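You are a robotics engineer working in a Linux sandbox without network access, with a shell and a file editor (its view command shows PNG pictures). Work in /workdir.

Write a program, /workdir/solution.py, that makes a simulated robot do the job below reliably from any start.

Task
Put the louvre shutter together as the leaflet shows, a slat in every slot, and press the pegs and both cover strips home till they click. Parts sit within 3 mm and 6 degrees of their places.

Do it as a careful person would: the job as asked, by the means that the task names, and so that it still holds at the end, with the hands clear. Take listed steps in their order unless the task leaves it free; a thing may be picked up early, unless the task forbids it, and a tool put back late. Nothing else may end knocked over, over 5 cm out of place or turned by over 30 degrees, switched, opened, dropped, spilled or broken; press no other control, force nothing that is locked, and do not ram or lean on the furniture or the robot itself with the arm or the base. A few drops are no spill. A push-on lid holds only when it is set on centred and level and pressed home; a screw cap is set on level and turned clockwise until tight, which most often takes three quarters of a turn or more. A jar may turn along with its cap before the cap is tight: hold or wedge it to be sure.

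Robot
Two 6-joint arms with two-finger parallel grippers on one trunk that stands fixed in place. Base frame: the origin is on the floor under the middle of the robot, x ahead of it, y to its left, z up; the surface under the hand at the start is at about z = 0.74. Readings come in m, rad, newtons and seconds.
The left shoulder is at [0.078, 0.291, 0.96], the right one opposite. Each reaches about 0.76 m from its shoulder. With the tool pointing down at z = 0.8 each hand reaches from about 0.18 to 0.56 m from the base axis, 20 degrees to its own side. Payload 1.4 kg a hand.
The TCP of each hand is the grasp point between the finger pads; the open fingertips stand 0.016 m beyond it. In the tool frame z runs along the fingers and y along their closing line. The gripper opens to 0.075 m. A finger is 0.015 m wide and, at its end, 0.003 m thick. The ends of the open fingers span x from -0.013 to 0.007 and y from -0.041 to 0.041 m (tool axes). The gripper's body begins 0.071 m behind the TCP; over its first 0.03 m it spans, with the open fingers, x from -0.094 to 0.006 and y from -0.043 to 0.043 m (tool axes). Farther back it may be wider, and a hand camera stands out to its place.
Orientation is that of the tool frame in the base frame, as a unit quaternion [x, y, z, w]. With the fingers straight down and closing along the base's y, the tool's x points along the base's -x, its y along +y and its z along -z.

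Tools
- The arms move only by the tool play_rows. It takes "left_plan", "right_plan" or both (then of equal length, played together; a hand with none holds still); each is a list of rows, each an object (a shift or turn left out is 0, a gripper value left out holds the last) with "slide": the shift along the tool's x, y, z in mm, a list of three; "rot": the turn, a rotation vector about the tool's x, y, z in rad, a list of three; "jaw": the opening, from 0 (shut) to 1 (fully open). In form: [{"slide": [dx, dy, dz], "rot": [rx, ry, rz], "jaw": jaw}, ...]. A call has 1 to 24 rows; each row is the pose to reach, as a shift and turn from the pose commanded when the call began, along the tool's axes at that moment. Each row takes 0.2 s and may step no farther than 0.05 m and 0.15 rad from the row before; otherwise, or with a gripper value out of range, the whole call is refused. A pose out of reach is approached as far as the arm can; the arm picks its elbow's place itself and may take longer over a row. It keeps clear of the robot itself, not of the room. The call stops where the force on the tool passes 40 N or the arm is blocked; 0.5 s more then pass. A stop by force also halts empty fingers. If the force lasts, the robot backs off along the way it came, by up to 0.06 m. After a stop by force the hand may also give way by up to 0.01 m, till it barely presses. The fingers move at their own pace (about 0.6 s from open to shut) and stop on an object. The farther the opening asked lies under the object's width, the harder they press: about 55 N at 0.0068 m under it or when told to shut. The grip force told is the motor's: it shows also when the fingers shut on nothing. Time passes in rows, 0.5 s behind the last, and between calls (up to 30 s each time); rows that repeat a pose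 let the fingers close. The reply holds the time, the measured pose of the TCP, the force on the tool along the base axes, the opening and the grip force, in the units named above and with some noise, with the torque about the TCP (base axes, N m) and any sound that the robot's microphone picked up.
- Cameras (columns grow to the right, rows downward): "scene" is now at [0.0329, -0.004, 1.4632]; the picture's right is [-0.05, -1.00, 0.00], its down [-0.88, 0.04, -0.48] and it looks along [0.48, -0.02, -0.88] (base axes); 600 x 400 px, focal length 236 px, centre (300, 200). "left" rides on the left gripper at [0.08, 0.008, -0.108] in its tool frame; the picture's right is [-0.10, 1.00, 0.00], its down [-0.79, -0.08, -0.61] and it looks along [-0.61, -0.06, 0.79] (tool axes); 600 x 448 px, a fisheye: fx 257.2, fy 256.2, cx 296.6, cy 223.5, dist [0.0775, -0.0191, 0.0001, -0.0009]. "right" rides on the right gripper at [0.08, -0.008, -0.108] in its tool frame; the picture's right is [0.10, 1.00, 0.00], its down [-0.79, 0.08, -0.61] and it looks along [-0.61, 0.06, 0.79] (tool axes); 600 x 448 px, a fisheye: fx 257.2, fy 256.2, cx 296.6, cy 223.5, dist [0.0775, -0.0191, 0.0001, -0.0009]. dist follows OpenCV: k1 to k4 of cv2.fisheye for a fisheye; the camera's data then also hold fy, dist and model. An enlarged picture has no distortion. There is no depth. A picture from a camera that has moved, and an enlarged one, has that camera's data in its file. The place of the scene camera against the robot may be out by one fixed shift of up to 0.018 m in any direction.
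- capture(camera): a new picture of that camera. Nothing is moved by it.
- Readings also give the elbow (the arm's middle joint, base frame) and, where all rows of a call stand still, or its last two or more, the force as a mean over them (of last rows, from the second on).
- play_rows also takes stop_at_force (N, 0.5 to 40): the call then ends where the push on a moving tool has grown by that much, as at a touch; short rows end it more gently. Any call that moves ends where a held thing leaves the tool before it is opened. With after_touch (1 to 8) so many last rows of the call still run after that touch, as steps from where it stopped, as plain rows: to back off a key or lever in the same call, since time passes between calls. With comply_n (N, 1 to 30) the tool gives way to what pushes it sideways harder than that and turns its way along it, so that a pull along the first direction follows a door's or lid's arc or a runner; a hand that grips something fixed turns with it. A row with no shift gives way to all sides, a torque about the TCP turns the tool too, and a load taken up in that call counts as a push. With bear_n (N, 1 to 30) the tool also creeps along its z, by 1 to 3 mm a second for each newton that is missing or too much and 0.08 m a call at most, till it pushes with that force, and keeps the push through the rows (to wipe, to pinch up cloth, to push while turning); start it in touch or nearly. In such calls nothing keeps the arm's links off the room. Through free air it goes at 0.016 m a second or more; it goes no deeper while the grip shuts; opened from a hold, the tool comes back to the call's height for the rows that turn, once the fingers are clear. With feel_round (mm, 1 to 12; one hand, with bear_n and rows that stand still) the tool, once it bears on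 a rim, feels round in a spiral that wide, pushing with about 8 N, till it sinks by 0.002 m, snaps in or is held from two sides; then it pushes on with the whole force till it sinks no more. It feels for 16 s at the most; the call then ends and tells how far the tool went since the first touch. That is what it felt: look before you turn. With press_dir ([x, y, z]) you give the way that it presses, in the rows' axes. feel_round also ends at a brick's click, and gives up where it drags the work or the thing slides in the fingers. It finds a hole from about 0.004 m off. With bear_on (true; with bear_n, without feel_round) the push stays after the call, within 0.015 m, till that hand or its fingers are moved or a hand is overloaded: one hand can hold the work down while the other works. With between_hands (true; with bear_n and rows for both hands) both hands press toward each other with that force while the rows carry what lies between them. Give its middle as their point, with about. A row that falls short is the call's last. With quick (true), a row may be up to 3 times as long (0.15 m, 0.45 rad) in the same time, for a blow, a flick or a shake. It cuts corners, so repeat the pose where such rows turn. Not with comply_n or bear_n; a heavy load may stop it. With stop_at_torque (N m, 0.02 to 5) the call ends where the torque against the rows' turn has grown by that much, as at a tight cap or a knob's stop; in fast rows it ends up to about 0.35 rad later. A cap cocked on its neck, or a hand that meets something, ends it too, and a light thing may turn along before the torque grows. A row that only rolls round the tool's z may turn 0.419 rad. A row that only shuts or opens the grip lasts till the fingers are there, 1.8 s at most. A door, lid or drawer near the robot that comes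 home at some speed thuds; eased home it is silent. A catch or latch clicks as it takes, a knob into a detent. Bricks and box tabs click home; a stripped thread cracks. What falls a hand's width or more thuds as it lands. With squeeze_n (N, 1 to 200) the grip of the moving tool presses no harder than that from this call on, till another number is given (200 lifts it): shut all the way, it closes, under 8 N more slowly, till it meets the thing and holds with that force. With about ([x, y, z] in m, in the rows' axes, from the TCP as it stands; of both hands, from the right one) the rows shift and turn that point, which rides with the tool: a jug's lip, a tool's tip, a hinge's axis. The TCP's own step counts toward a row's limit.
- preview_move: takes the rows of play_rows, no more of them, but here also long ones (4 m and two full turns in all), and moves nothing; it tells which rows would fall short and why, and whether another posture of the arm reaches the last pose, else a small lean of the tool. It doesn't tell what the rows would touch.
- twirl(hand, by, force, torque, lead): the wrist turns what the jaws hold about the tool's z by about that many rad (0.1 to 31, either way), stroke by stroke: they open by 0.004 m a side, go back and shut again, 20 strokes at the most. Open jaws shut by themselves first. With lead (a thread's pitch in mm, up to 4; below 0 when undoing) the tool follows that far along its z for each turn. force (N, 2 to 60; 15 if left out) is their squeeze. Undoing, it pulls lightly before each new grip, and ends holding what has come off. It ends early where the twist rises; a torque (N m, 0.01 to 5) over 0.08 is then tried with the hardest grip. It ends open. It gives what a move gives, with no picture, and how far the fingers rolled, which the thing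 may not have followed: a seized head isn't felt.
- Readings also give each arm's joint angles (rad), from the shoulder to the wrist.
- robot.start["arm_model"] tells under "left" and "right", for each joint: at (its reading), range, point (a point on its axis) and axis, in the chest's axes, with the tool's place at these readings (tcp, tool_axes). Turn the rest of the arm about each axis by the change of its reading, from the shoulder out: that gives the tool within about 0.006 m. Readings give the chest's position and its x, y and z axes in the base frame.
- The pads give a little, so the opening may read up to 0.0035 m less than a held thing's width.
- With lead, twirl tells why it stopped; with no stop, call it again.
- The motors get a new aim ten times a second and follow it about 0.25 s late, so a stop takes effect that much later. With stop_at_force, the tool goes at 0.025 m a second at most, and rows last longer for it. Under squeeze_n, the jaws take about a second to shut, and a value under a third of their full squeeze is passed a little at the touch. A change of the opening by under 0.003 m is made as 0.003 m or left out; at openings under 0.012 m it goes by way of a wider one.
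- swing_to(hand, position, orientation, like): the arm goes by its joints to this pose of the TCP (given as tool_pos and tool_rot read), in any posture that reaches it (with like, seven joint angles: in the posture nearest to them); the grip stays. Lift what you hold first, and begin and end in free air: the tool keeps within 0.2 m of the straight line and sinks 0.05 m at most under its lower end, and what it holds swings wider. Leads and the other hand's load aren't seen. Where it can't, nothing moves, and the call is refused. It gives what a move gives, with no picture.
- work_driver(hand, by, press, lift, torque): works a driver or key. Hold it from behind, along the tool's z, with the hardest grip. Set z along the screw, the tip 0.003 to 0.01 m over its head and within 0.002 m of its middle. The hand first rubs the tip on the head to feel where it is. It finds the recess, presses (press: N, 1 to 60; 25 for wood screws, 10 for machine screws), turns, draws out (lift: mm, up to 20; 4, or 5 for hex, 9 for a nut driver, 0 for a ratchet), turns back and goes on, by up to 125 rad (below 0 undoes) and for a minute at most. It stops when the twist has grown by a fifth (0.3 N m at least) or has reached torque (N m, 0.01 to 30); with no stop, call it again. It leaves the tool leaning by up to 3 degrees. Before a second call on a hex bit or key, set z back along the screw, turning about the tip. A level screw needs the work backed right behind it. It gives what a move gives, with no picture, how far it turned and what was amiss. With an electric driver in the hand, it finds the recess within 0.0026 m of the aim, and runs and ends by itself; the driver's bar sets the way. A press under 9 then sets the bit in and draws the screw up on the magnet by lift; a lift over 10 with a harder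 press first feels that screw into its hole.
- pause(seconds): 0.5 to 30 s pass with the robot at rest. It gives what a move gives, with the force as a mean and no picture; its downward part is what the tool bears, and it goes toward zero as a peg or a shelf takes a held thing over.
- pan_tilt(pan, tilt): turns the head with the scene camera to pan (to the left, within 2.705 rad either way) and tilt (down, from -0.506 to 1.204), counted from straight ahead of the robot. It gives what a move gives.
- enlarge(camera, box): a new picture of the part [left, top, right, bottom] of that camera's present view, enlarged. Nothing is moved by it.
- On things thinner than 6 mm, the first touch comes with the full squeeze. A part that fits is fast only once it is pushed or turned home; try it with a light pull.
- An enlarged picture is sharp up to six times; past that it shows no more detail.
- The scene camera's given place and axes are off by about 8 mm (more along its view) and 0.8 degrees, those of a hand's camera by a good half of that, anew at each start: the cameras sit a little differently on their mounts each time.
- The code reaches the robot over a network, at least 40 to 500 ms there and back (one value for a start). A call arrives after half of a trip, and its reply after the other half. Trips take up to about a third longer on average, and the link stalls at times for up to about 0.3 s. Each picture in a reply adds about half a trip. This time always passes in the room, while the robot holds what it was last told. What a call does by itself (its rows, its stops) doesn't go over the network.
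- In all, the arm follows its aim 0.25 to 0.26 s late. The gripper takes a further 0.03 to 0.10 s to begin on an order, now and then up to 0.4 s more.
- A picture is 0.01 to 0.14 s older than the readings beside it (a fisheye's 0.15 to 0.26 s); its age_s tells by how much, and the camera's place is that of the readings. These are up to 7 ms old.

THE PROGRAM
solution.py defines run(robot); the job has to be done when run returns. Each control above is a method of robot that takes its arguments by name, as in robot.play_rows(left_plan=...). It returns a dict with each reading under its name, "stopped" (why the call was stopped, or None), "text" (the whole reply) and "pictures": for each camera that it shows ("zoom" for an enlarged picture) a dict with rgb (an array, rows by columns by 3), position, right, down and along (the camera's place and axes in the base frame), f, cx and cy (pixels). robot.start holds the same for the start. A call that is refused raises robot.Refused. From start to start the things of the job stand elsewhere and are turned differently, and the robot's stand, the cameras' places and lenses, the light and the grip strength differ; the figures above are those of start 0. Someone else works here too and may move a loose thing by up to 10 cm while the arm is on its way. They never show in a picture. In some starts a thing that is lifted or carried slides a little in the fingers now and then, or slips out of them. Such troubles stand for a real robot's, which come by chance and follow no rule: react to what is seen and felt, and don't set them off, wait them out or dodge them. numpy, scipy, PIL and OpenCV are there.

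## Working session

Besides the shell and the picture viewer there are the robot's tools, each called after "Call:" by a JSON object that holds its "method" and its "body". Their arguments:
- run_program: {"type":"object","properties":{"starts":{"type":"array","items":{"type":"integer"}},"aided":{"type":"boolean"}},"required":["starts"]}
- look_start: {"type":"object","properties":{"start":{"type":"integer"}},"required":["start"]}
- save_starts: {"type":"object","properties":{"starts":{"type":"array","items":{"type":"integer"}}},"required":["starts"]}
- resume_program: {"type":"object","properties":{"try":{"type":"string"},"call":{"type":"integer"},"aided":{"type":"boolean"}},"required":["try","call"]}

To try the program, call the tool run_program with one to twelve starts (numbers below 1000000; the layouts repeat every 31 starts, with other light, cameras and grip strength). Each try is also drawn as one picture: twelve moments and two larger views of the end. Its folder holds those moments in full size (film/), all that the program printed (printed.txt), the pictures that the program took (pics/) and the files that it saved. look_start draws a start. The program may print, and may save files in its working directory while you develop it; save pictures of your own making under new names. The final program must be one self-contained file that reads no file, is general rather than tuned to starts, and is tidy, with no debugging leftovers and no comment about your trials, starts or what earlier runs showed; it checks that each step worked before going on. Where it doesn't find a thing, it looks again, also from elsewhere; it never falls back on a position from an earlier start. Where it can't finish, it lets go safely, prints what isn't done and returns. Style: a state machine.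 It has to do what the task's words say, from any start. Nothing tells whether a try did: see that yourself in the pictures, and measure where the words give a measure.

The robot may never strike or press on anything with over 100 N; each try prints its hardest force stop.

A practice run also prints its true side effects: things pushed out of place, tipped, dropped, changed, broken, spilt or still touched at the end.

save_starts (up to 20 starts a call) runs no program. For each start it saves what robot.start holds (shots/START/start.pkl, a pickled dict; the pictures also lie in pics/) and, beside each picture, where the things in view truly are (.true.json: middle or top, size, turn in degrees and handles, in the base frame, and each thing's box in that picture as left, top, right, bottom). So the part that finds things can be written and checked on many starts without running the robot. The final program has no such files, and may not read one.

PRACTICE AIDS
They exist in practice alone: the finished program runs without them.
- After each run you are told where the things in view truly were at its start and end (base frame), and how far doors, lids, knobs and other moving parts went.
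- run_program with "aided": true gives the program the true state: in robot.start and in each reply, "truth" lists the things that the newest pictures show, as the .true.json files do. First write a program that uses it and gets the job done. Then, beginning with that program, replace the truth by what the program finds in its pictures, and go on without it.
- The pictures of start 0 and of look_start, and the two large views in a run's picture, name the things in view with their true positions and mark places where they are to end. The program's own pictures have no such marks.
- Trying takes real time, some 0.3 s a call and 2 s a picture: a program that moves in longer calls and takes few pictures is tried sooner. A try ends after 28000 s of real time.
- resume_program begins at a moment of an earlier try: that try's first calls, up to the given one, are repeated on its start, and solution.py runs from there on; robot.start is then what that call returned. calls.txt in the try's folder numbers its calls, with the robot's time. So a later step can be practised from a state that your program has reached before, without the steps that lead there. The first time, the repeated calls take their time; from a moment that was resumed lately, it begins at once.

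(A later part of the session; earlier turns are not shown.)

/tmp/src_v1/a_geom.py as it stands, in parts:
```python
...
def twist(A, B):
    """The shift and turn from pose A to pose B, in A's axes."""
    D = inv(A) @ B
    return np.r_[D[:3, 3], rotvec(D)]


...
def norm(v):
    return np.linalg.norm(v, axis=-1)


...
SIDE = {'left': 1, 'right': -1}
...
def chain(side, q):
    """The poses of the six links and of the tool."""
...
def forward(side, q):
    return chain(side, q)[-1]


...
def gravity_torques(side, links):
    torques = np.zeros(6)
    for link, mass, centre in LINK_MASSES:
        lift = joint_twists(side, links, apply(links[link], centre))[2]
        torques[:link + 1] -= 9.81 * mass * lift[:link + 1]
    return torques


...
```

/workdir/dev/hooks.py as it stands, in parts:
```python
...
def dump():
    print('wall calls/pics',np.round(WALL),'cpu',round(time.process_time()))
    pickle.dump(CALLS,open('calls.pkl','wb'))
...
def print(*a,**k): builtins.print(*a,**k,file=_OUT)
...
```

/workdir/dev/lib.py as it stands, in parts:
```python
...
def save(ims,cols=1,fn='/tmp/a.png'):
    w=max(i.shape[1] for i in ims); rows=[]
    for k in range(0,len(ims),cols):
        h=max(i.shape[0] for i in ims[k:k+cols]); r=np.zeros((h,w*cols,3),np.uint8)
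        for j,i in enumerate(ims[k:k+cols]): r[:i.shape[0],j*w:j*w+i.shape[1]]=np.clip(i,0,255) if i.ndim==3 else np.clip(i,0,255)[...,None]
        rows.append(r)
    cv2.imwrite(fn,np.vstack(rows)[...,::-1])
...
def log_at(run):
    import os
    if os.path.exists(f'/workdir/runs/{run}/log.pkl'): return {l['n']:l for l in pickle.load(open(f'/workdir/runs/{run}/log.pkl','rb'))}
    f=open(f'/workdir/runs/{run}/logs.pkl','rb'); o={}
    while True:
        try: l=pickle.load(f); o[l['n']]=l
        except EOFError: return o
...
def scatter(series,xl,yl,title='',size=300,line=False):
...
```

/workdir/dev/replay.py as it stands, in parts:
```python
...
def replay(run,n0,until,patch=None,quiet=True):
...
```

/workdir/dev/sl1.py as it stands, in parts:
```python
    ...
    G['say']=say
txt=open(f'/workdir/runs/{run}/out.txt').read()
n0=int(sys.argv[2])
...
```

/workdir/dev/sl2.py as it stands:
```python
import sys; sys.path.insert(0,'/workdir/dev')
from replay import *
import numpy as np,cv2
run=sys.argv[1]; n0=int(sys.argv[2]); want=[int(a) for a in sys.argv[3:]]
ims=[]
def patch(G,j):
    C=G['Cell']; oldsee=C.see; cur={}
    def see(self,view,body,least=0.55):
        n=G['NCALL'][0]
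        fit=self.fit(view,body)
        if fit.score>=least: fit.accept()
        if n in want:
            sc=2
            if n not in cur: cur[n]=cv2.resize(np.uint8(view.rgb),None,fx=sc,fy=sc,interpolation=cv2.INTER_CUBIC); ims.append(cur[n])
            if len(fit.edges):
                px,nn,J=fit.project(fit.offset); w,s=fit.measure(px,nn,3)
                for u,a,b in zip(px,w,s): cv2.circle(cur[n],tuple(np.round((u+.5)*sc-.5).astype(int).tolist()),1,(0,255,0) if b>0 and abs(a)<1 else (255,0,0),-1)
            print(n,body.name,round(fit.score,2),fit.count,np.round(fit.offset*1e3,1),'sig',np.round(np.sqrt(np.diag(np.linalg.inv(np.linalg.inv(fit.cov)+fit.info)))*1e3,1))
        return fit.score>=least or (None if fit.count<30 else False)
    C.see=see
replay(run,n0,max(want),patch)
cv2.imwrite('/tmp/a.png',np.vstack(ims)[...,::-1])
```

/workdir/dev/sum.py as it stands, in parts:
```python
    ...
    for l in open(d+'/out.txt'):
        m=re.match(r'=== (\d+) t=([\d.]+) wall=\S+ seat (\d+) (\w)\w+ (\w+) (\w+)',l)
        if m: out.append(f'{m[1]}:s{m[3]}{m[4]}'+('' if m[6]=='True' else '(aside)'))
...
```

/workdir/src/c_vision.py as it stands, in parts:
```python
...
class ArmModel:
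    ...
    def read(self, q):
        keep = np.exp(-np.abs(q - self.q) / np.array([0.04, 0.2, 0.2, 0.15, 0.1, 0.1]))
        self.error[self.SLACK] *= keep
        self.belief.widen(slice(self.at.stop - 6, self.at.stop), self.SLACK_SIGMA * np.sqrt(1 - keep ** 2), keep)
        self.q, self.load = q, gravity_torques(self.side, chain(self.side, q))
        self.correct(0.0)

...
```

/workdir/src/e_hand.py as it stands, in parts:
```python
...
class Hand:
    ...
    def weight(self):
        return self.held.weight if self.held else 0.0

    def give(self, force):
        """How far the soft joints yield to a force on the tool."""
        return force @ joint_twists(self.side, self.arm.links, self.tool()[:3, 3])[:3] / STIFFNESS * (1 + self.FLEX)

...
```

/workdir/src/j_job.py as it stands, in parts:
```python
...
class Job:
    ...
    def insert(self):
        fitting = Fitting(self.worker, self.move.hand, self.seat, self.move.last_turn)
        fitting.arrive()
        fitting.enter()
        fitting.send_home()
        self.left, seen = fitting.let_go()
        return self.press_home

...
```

View /tmp/a.png

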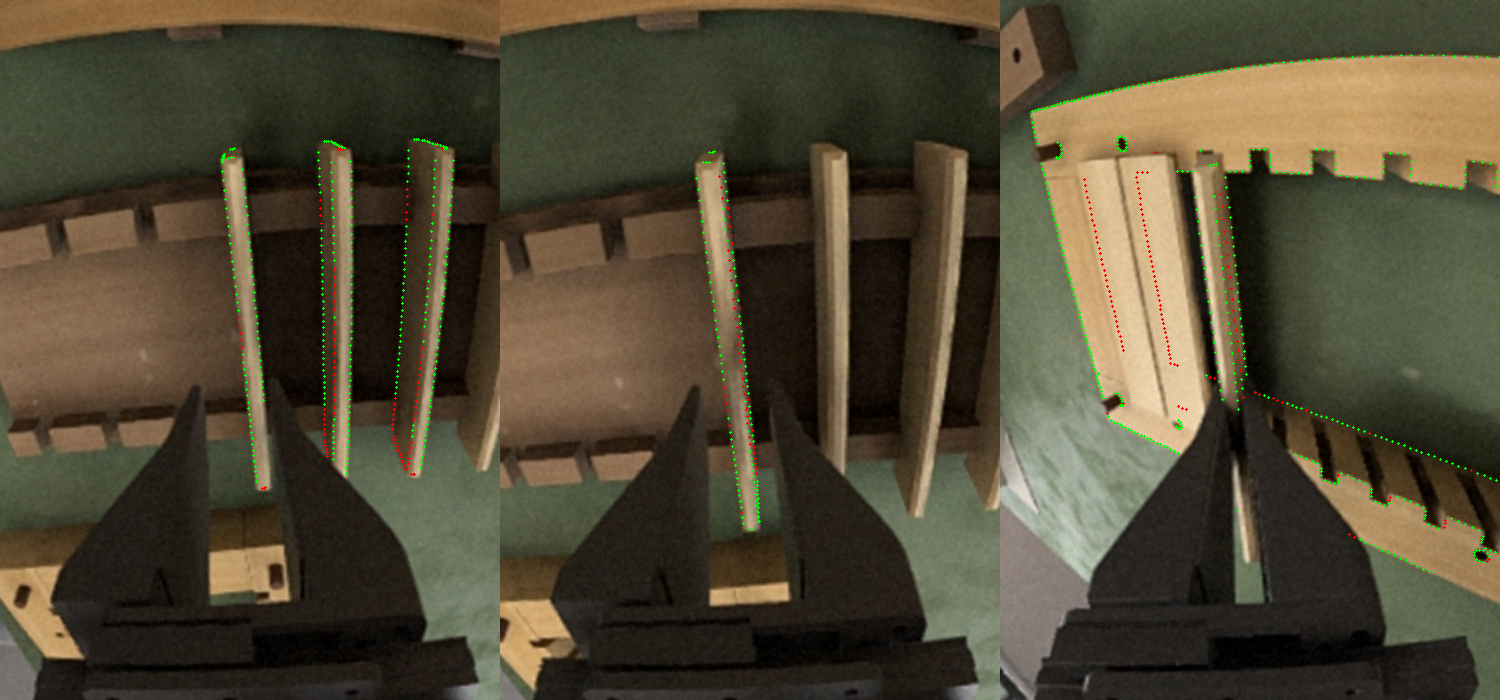

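```bash
cd /workdir; for d in runs/0[12][0-9]_* runs/03*; do f=$d/out.txt; [ -f $f ] || f=$d/printed.txt; n=$(grep -c "^===" $f); k=$(grep -c "held thing left\|not in the fingers" $f); [ "$n" -gt 0 ] && echo -n "$(basename $d):$n/$k "; done; echo; grep -B4 "held thing left\|not in the fingers" runs/02*/out.txt runs/03*/out.txt | grep "at grasp\|left the\|not in the" | sed 's/  */ /g' | cut -c1-170
```

```text
025_start6:4/0 026_start19:4/0 026_start6:4/0 026_start8:2/0 028_start19:2/0 028_start6:2/0 028_start8:5/0 029_start0:22/2 029_start19:9/0 029_start3:20/0 029_start6:21/1 029_start7:17/0 029_start8:15/0 032_start0:12/1 032_start1:20/0 032_start19:20/0 032_start2:19/0 032_start4:22/0 032_start5:20/0 032_start6:19/1 032_start7:20/0 
runs/020_start12/out.txt:[35] STOP stopped in row 3 (right hand): the held thing left the tool; the commanded pose is now the measured one
runs/020_start12/out.txt:35 grip tcp [ 704.3 -137.2 778.9] F [-4.0, -0.1, 1.8] w 0.0268 0.3 stopped in row 3 (right hand): the held thing left the tool; the commanded pos
runs/029_start0/out.txt-340 r at grasp [ 0.2 -0.5 -1.4 0.9 -2.2 1.2] F [0.2 0.1 0.2] w 20.0
runs/029_start0/out.txt:[342] STOP stopped in row 5 (right hand): the held thing left the tool; the commanded pose is now the measured one
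runs/029_start0/out.txt-537 l at grasp [-0.8 1.4 -1.2 -8.1 -1.1 -1.3] F [-0.8 -0.2 0.8] w 20.0
runs/029_start0/out.txt:[540] STOP stopped in row 5 (left hand): the held thing left the tool; the commanded pose is now the measured one
runs/029_start6/out.txt:[716] STOP stopped in row 14 (left hand): the held thing left the tool; the commanded pose is now the measured one
runs/032_start0/out.txt-543 r at grasp [-0.4 -1.6 0.9 -0.2 2.4 -0.2] F [0. 0.5 1.1] w 47.7
runs/032_start0/out.txt:[546] STOP stopped in row 5 (right hand): the held thing left the tool; the commanded pose is now the measured one
runs/032_start6/out.txt-117 r at grasp [-1. 0.2 -0.9 1.1 -0.2 -1.7] F [-0.2 0.6 0.3] w 48.2
runs/032_start6/out.txt:[120] STOP stopped in row 4 (right hand): the held thing left the tool; the commanded pose is now the measured one
```

```bash
cd /workdir; cat > dev/fr2.py <<'E'
import sys; sys.path.insert(0,'/workdir/dev')
from replay import *
import numpy as np,glob,re
run=sys.argv[1]; rec=[]
def patch(G,j):
    H=G['Hand']; old=H.go
    def go(self,goals,learn=0.85,**how):
        q0=self.arm.q.copy(); d0=self.drag.copy(); lag=self.lag.copy(); m0=self.motors.copy(); a0=self.aim.copy()
        old(self,goals,learn,**how)
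        rec.append(dict(n=G['NCALL'][0],hand=self.name,learn=learn,force='force' in how,q0=q0,goals=np.array(goals),q=self.arm.q.copy(),d0=d0,d=self.drag.copy(),lag=lag,aim=self.aim.copy(),motors=self.motors.copy(),m0=m0,a0=a0,w=self.weight(),give=self.give(self.weight()*G['EZ']),F=self.force.copy(),hold=how.get('hold',1),caller=sys._getframe(2).f_code.co_name))
    H.go=go
txt=open(f'/workdir/runs/{run}/out.txt').read()
n0=int(re.search(r'=== (\d+) ',txt)[1])
try: replay(run,n0,n0+460,patch)
except (KeyError,AssertionError) as e: print('end',repr(e))
pickle.dump(rec,open(f'/tmp/fr_{run}.pkl','wb')); print(run,len(rec))
E
(for s in 1 4 5; do OMP_NUM_THREADS=1 python3 dev/fr2.py 032_start$s; done) & (for s in 7 19 2; do OMP_NUM_THREADS=1 python3 dev/fr2.py 032_start$s; done); wait
```

```text
032_start7 254
032_start1 261
032_start19 256
032_start4 265
032_start5 264
032_start2 268
```

```bash
cd /workdir; cat > dev/fr3.py <<'E'
exec(open('/workdir/dev/lib.py').read())
np.set_printoptions(precision=1,suppress=True,linewidth=200)
ims=[]
for s in (1,2,4,5,7,19):
    R=pickle.load(open(f'/tmp/fr_032_start{s}.pkl','rb'))
    for h in ('left','right'):
        r=[x for x in R if x['hand']==h and not x['force'] and x['caller'] in('travel','fetch','enter','release','withdraw','arrive','touch') and np.linalg.norm(x['F'])<3.5]
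        # total needed offset: aim - q - give, vs drag
        off=np.array([x['aim']-x['q']-x['give'] for x in r])*1e3; d=np.array([x['d'] for x in r]); q=np.array([x['q'] for x in r])
        mv=np.array([x['goals'][-1]-(x['goals'][-2] if len(x['goals'])>1 else x['q0']) for x in r])*1e3
        out=[];sd=[]
        for k in range(6):
            ok=np.abs(mv[:,k])>4
            load=np.array([gravity_torques(SIDE[h],chain(SIDE[h],qq))[k] for qq in q])
            X=np.c_[d[:,k],np.ones(len(d)),load][ok]; c=np.linalg.lstsq(X,off[ok,k],rcond=1e-6)[0]; out.append(c[0]); sd.append(np.median(np.abs(off[ok,k]-X@c))*1.48)
        print(s,h[0],len(r),'friction',np.array(out),'sd',np.array(sd))
        if s in(5,19) and h=='left' or s==4 and h=='right':
            for k in range(6): ims.append(scatter([(np.clip(mv[:,k],-29,29),off[:,k]-np.median(off[:,k]))],(-30,30),(-20,20),f'{s}{h[0]} j{k}',260))
save(ims,6)
E
python3 dev/fr3.py
```

```text
1 l 71 friction [ 5.8  8.5  4.1  3.6 -1.7  2.4] sd [1.3 2.9 4.9 4.4 3.3 2.8]
1 r 40 friction [5.3 7.9 3.8 3.3 0.  2.6] sd [1.6 3.1 4.1 4.2 nan 1.2]
2 l 22 friction [ 6.1  9.6  2.7  4.3 17.3  5. ] sd [0.7 4.  4.1 6.3 0.  1.8]
2 r 74 friction [0.  7.2 6.2 2.8 8.6 2.6] sd [nan 3.1 6.6 6.5 0.  1.6]
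4 l 54 friction [5.7 8.  4.  5.1 7.  5.2] sd [1.9 4.2 4.9 5.  0.  4. ]
4 r 49 friction [5.  8.3 5.  3.7 3.  3.9] sd [ 2.4  4.8  7.8 13.4  0.   3.3]
5 l 68 friction [4.6 7.3 4.5 4.3 3.7 2.4] sd [2.7 4.3 5.  4.8 3.1 1.7]
5 r 38 friction [6.  8.3 2.9 4.2 0.  5.6] sd [0.7 4.9 5.6 4.4 nan 3.3]
7 l 67 friction [6.3 7.4 4.4 5.3 3.6 4.1] sd [2.1 8.4 6.9 7.6 1.8 2.4]
7 r 50 friction [3.7 8.3 3.1 3.7 0.  2.8] sd [1.  3.7 5.  4.6 nan 5.8]
19 l 71 friction [5.6 8.1 4.1 4.1 3.7 3.2] sd [1.4 2.4 3.2 4.8 3.2 2.4]
19 r 45 friction [ 2.6  7.3  3.   3.6  2.1 -0.1] sd [3.7 3.4 4.2 4.9 0.  0. ]
numpy/_core/fromnumeric.py:3860: RuntimeWarning: Mean of empty slice.
  return _methods._mean(a, axis=axis, dtype=dtype,
numpy/_core/_methods.py:144: RuntimeWarning: invalid value encountered in scalar divide
  ret = ret.dtype.type(ret / rcount)
```

View /tmp/a.png

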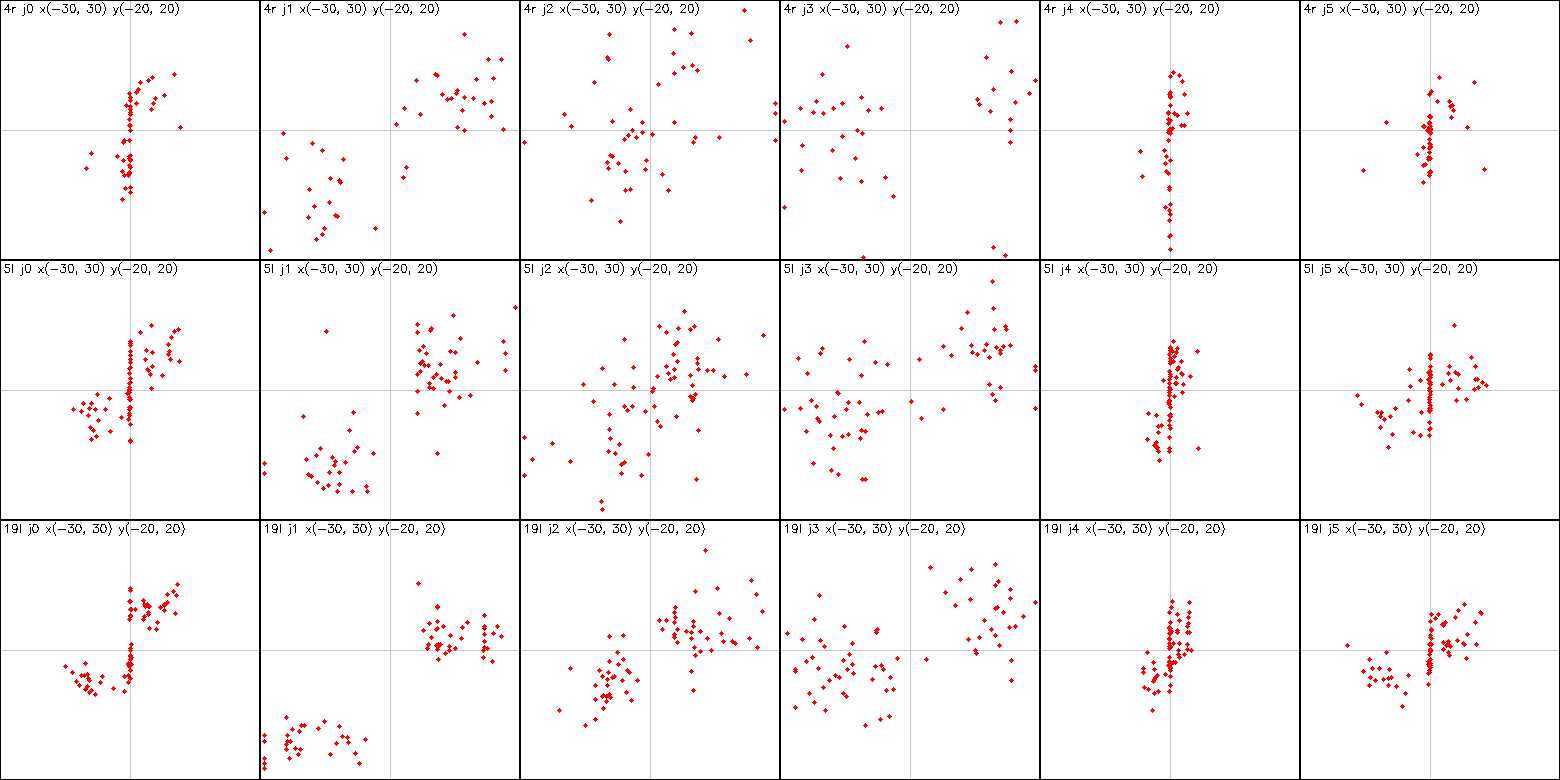

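```bash
cd /workdir; cat > dev/fr4.py <<'E'
exec(open('/workdir/dev/lib.py').read())
np.set_printoptions(formatter={'float':lambda v:f'{v:5.1f}'},linewidth=200)
G=collections.defaultdict(list)
for s in (1,2,4,5,7,19):
    R=pickle.load(open(f'/tmp/fr_032_start{s}.pkl','rb'))
    for h in ('left','right'):
        r=[x for x in R if x['hand']==h]
        for p,x in zip(r,r[1:]):
            if x['force'] or np.linalg.norm(x['F'])>3.5: continue
            key=(p['caller'],x['caller'],x['learn'])
            e=(x['goals'][-1]-x['q'])*1e3; c=twist(forward(SIDE[h],x['goals'][-1]),forward(SIDE[h],x['q']))*1e3
            G[key].append(np.r_[e,c,x['d'],x['d0'],(x['goals'][-1]-x['q0'])*1e3])
for k,v in G.items():
    v=np.array(v)
    if len(v)>25:
        print(k,len(v)); print('   mean',v[:,:6].mean(0),v[:,6:9].mean(0)); print('   sd  ',v[:,:6].std(0),v[:,6:9].std(0)); print('   e*d ',(v[:,:6]*v[:,12:18]).mean(0),' rev',np.array([ (v[:,j]*v[:,12+j])[v[:,12+j]*v[:,18+j]<0].mean() if (v[:,12+j]*v[:,18+j]<0).any() else 0 for j in range(6)]),(v[:,12:18]*v[:,18:24]<0).mean(0)*10)
v=np.array(G[('fetch','fetch',0)]); ims=[scatter([(v[v[:,12+j]*v[:,18+j]<0,24+j],v[v[:,12+j]*v[:,18+j]<0,j]),(v[v[:,12+j]*v[:,18+j]>0,24+j],v[v[:,12+j]*v[:,18+j]>0,j])],(-30,30) if j in(0,4,5) else (-120,120),(-15,15),f'j{j}',260) for j in range(6)]
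v=np.array(G[('travel','fetch',0.5)]); ims+=[scatter([(v[v[:,12+j]*v[:,18+j]<0,24+j],v[v[:,12+j]*v[:,18+j]<0,j]),(v[v[:,12+j]*v[:,18+j]>0,24+j],v[v[:,12+j]*v[:,18+j]>0,j])],(-30,30) if j in(0,4,5) else (-120,120),(-15,15),f'j{j}',260) for j in range(6)]
save(ims,6)
E
python3 dev/fr4.py 2>/dev/null
```

```text
('hover', 'fetch', 0.5) 90
   mean [ -0.6   0.1   1.7  -0.5   0.8  -0.2] [ -0.4   0.3  -0.3]
   sd   [  3.2   3.8   6.0   5.8   3.0   3.4] [  1.5   1.2   1.1]
   e*d  [ -1.2   0.1   0.4   0.4  -1.0  -1.2]  rev [ -1.5   2.9   0.9   0.9  -1.8  -0.6] [  6.1   1.7   4.3   1.9   4.6   6.0]
('fetch', 'fetch', 0) 89
   mean [ -0.6  -0.8   1.5  -1.2   0.9   0.3] [ -0.1  -0.0  -0.1]
   sd   [  3.0   4.2   7.5   6.3   2.9   3.5] [  1.2   1.1   1.0]
   e*d  [  0.3  -0.8   2.3   2.0  -0.7  -0.5]  rev [  1.2   0.0 -10.0  11.5  -1.4  -0.5] [  3.8   0.0   0.3   0.2   5.5   3.9]
('fetch', 'fetch', 0.5) 88
   mean [  0.3  -6.1  -1.3   1.4   0.5   0.3] [  0.8   0.0   2.5]
   sd   [  1.5   4.3   5.9   5.5   2.5   1.9] [  1.4   1.2   1.2]
   e*d  [ -0.7   6.1   1.3   1.4  -1.5  -0.7]  rev [ -0.1   6.1   0.7   1.1   0.0  -0.2] [  0.6  10.0   7.5   9.5   0.0   0.8]
('fetch', 'hover', 0.85) 88
   mean [ -1.7   4.0  -1.4  -0.2  -1.9  -1.4] [ -0.3  -0.6  -0.8]
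   sd   [  3.5   6.6   9.5   8.1   6.2   5.2] [  2.1   1.9   1.5]
   e*d  [ -2.0   3.9  -0.1   0.8   1.5  -0.4]  rev [ -2.2   4.8  -1.6   0.6   0.4  -1.1] [  6.0   8.3   4.8   8.6   3.9   4.5]
('slide', 'release', 0) 73
   mean [  0.4  -7.6   3.4   1.8   1.2  -0.3] [  0.0   0.2   2.2]
   sd   [  2.7   3.9   7.3   7.2   3.4   3.0] [  1.8   1.7   1.3]
   e*d  [ -0.3   7.6   2.8   2.0  -0.6   0.3]  rev [0 0 0 0 0 0] [  0.0   0.0   0.0   0.0   0.0   0.0]
('park', 'hover', 0.85) 31
   mean [  0.1   4.7  -3.0  -3.2   1.8   1.5] [  0.9  -0.1  -1.2]
   sd   [ 15.3   7.0   9.9   7.9   6.0  12.4] [  4.3   4.5   3.5]
   e*d  [  0.1   4.7   3.5   3.2  -2.5  -0.3]  rev [  0.1   4.8   4.6   3.2  -3.2  -0.0] [ 10.0   9.7   8.1   9.7   6.1   5.5]
('hover', 'touch', 0.5) 28
   mean [  0.1   1.6   1.3  -0.9  -1.2  -0.2] [ -0.2  -0.5  -0.8]
   sd   [  3.1   3.5   6.0   6.1   3.4   3.4] [  1.2   1.5   0.9]
   e*d  [  0.2   1.6   3.4   0.9  -1.9  -0.7]  rev [ -0.3   5.3   4.3   0.6  -2.1  -0.4] [  5.0   3.2   7.5   3.2   4.3   6.4]
('touch', 'withdraw', 0) 29
   mean [  0.5  -6.0   1.2   1.8   0.5   1.7] [ -0.1   0.2   2.1]
   sd   [  2.6   4.0   7.6   6.1   3.2   4.1] [  1.1   1.4   1.2]
   e*d  [  1.0   6.0   1.8   1.8  -0.1  -0.2]  rev [0 0 0 0 0 0] [  0.0   0.0   0.0   0.0   0.0   0.0]
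('hover', 'enter', 0.5) 59
   mean [  0.2  -0.7   3.9  -1.0   0.0  -1.3] [ -0.6  -0.5  -0.2]
   sd   [  2.6   6.1   9.7   6.7   3.4   3.6] [  1.4   1.4   1.2]
   e*d  [ -0.2  -0.7  -2.0   1.0  -0.3  -1.8]  rev [ -0.6   4.6  -1.1   1.2  -0.2  -1.5] [  2.5   0.7   5.9   1.5   8.0   4.2]
('slide', 'enter', 0) 59
   mean [ -0.4  -5.1   1.2   0.7   3.3  -0.8] [  1.2   0.8   1.4]
   sd   [  2.3   5.3   7.1   5.3   4.6   3.5] [  1.8   1.2   1.6]
   e*d  [  0.1   3.5   0.3   0.7  -2.3  -0.0]  rev [  0.0   3.5   0.4   0.7  -3.5   0.4] [  7.1  10.0   9.8  10.0   2.4   8.0]
('enter', 'enter', 0.5) 38
   mean [  0.6   1.8  -0.8   1.8   0.5   0.5] [ -0.3  -0.3  -0.6]
   sd   [  2.5   4.2   6.3   5.1   2.1   2.9] [  1.2   1.1   1.0]
   e*d  [  0.6   1.8   1.7  -1.8   0.2  -0.0]  rev [  0.4   1.8   1.6  -1.8   1.4  -0.4] [  7.4  10.0   9.7  10.0   3.7   7.9]
('release', 'hover', 0.85) 64
   mean [  1.6  -2.7   2.3  -0.6   0.8   2.2] [ -0.2  -0.5   0.5]
   sd   [  3.5   5.5   9.3   8.7   5.5   5.9] [  1.7   1.5   1.6]
   e*d  [ -1.8  -0.2  -1.2   3.0   0.7  -0.1]  rev [ -2.8  -2.2  -2.9   2.2   2.0   2.0] [  1.7   6.6   5.5   6.9   8.1   4.5]
```

View /tmp/a.png

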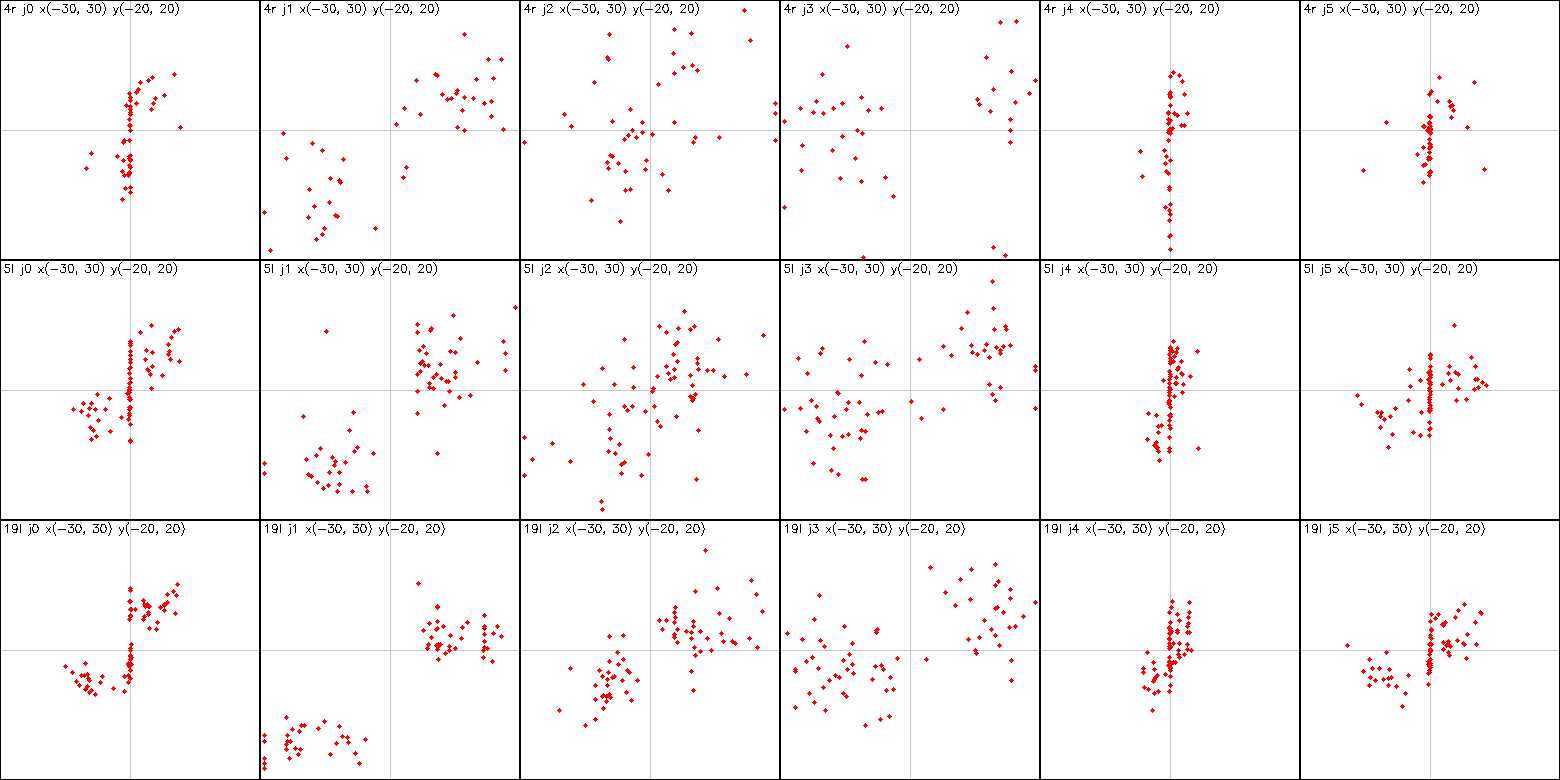

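```bash
cd /workdir; for x in "0 342" "0 540" "6 716"; do set -- $x; grep -B9 -A3 "^\[$2\] STOP" runs/029_start$1/out.txt | grep "===\|STOP\|Setb\|SOUND" | cut -c1-130; done; python3 - <<'E'
exec(open('/workdir/dev/lib.py').read())
ims=[]
for s,n0 in ((0,342),(0,540),(6,716)):
    L=log_at(f'029_start{s}'); k=[n for n in sorted(L) if n>n0 and L[n]['cam']=='scene' and L[n]['box'] is not None]
    print(k[:3]); ims+=[np.uint8(L[n]['pic']['rgb']) for n in k[:2]]
save(ims,2)
E
```

```text
=== 333 t=557.9 wall=1629 seat 7 right peg True 0.8 roll 0 held [ 0.5  0.  28.5] pitch -0.0
[342] STOP stopped in row 5 (right hand): the held thing left the tool; the commanded pose is now the measured one
Setback: the right hand was stopped on its way
=== 346 t=575.4 wall=1650 seat 7 right peg True 0.8 roll 0 held [ 0.5  0.  28.5] pitch -0.0
=== 532 t=841.5 wall=2039 seat 12 left slat True 1.1 roll 0.0 held [ 0.5  0.  21. ] pitch -0.0
[540] STOP stopped in row 5 (left hand): the held thing left the tool; the commanded pose is now the measured one
Setback: the left hand was stopped on its way
=== 544 t=857.4 wall=2061 seat 12 left slat True 1.1 roll 0.0 held [ 0.5  0.  21. ] pitch -0.0
=== 705 t=1102.4 wall=2363 seat 17 left strip True 1.9 roll 0 held [-3.   0.  14.8] pitch -0.34
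[716] SOUND None ['heard: thud']
[716] STOP stopped in row 14 (left hand): the held thing left the tool; the commanded pose is now the measured one
Setback: the left hand was stopped on its way
=== 720 t=1124.0 wall=2397 seat 17 left strip True 2.0 roll 0 held [-3.   0.  14.8] pitch -0.34
[345, 346, 543]
[543, 544, 549]
[719, 720, 725]
```

View /tmp/a.png

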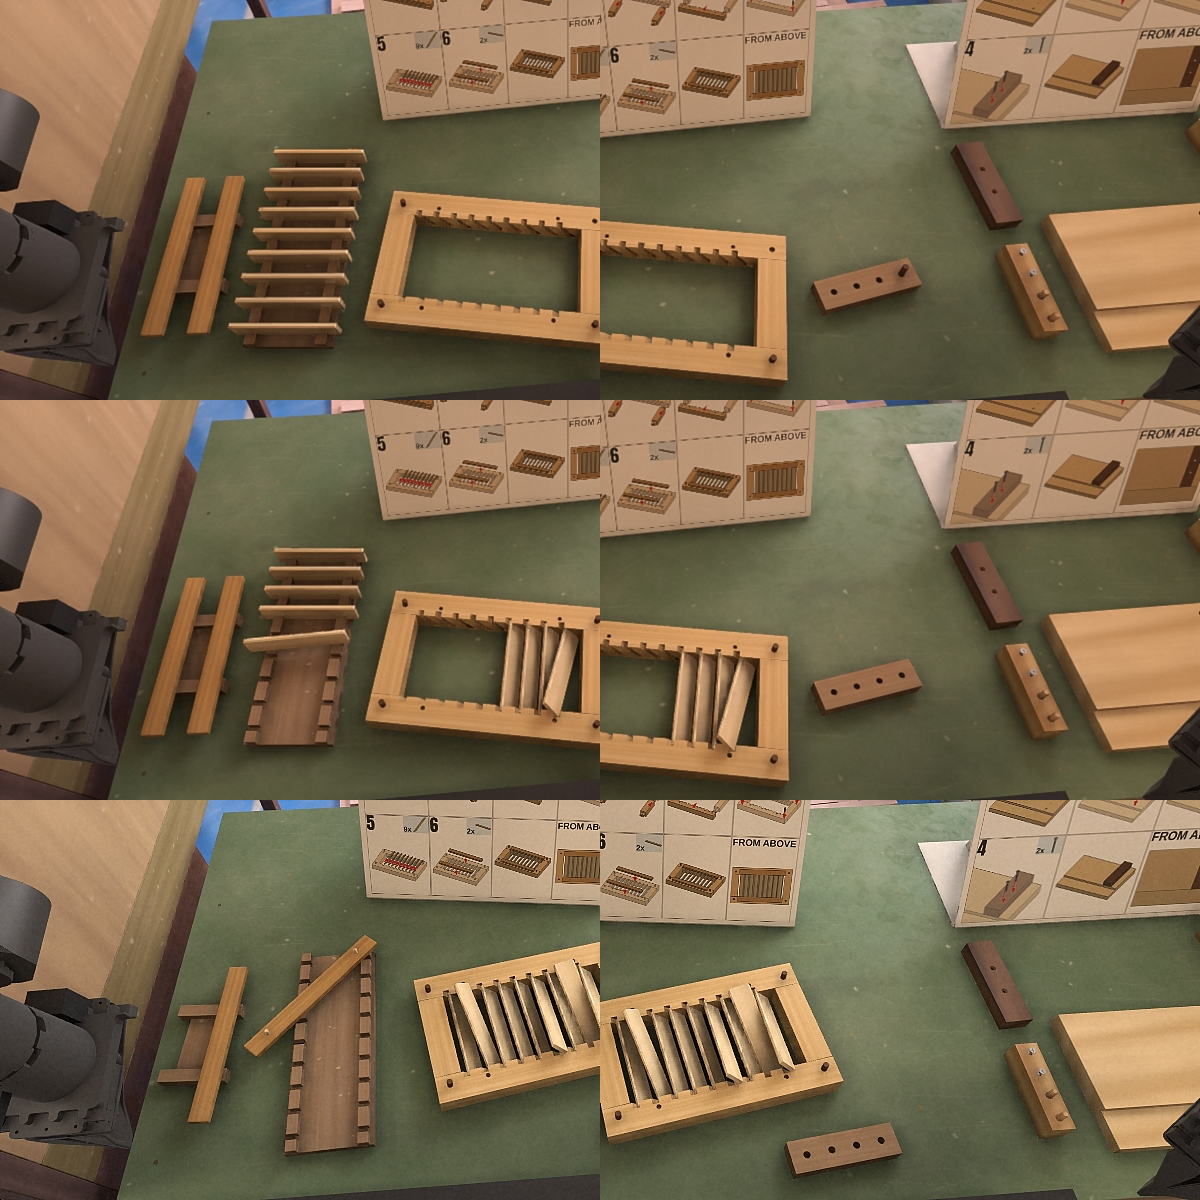

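```bash
cd /workdir; python3 dev/sl2.py 032_start5 526 528 530 534 536 538 | grep strip; python3 -c "
import cv2,numpy as np
a=cv2.imread('/tmp/a.png'); h=a.shape[0]//5
cv2.imwrite('/tmp/a.png',cv2.resize(np.hstack([a[k*h:(k+1)*h][:760,350:850] for k in range(5)]),None,fx=.7,fy=.7,interpolation=cv2.INTER_AREA))"; python3 - <<'E'
import pickle
C=pickle.load(open('/workdir/runs/032_start5/calls.pkl','rb'))
print([x for c in C for x in (c['r'].get('truth') or []) if 'strip' in x['name']][:1])
E
```

```text
528 strip 0.97 159 [ 0.8 -0.6  0.8  0.4 -4.9 -5.8] sig [0.9 0.1 0.6 3.5 2.1 0.6]
528 strip 0.89 132 [-2.  -0.4  1.1  1.4 -0.1 -1.5] sig [0.2 0.2 0.4 3.4 1.9 1.2]
530 strip 0.94 157 [ 0.1 -0.5  0.3 -0.6 -1.5 -1.7] sig [0.7 0.1 0.4 3.4 1.8 0.6]
534 strip 0.96 108 [-0.1 -0.1 -0.4  0.4 -2.3 -1.1] sig [1.1 0.1 0.5 7.9 2.8 1.1]
536 strip 0.86 76 [ 1.3  0.  -0.1  0.1  1.4  0.7] sig [2.2 0.1 0.7 7.7 5.6 1.6]
538 strip 0.96 32 [ 0.5  0.1 -0.1 -0.3  3.8  0. ] sig [2.2 0.1 0.7 7.6 5.3 1.2]
[{'name': 'oak cover strip', 'centre': [0.486, 0.433, 0.756], 'size': [0.236, 0.026, 0.019], 'yaw': 3.0, 'tilt': 0, 'foot_top_z': [0.747, 0.766]}]
```

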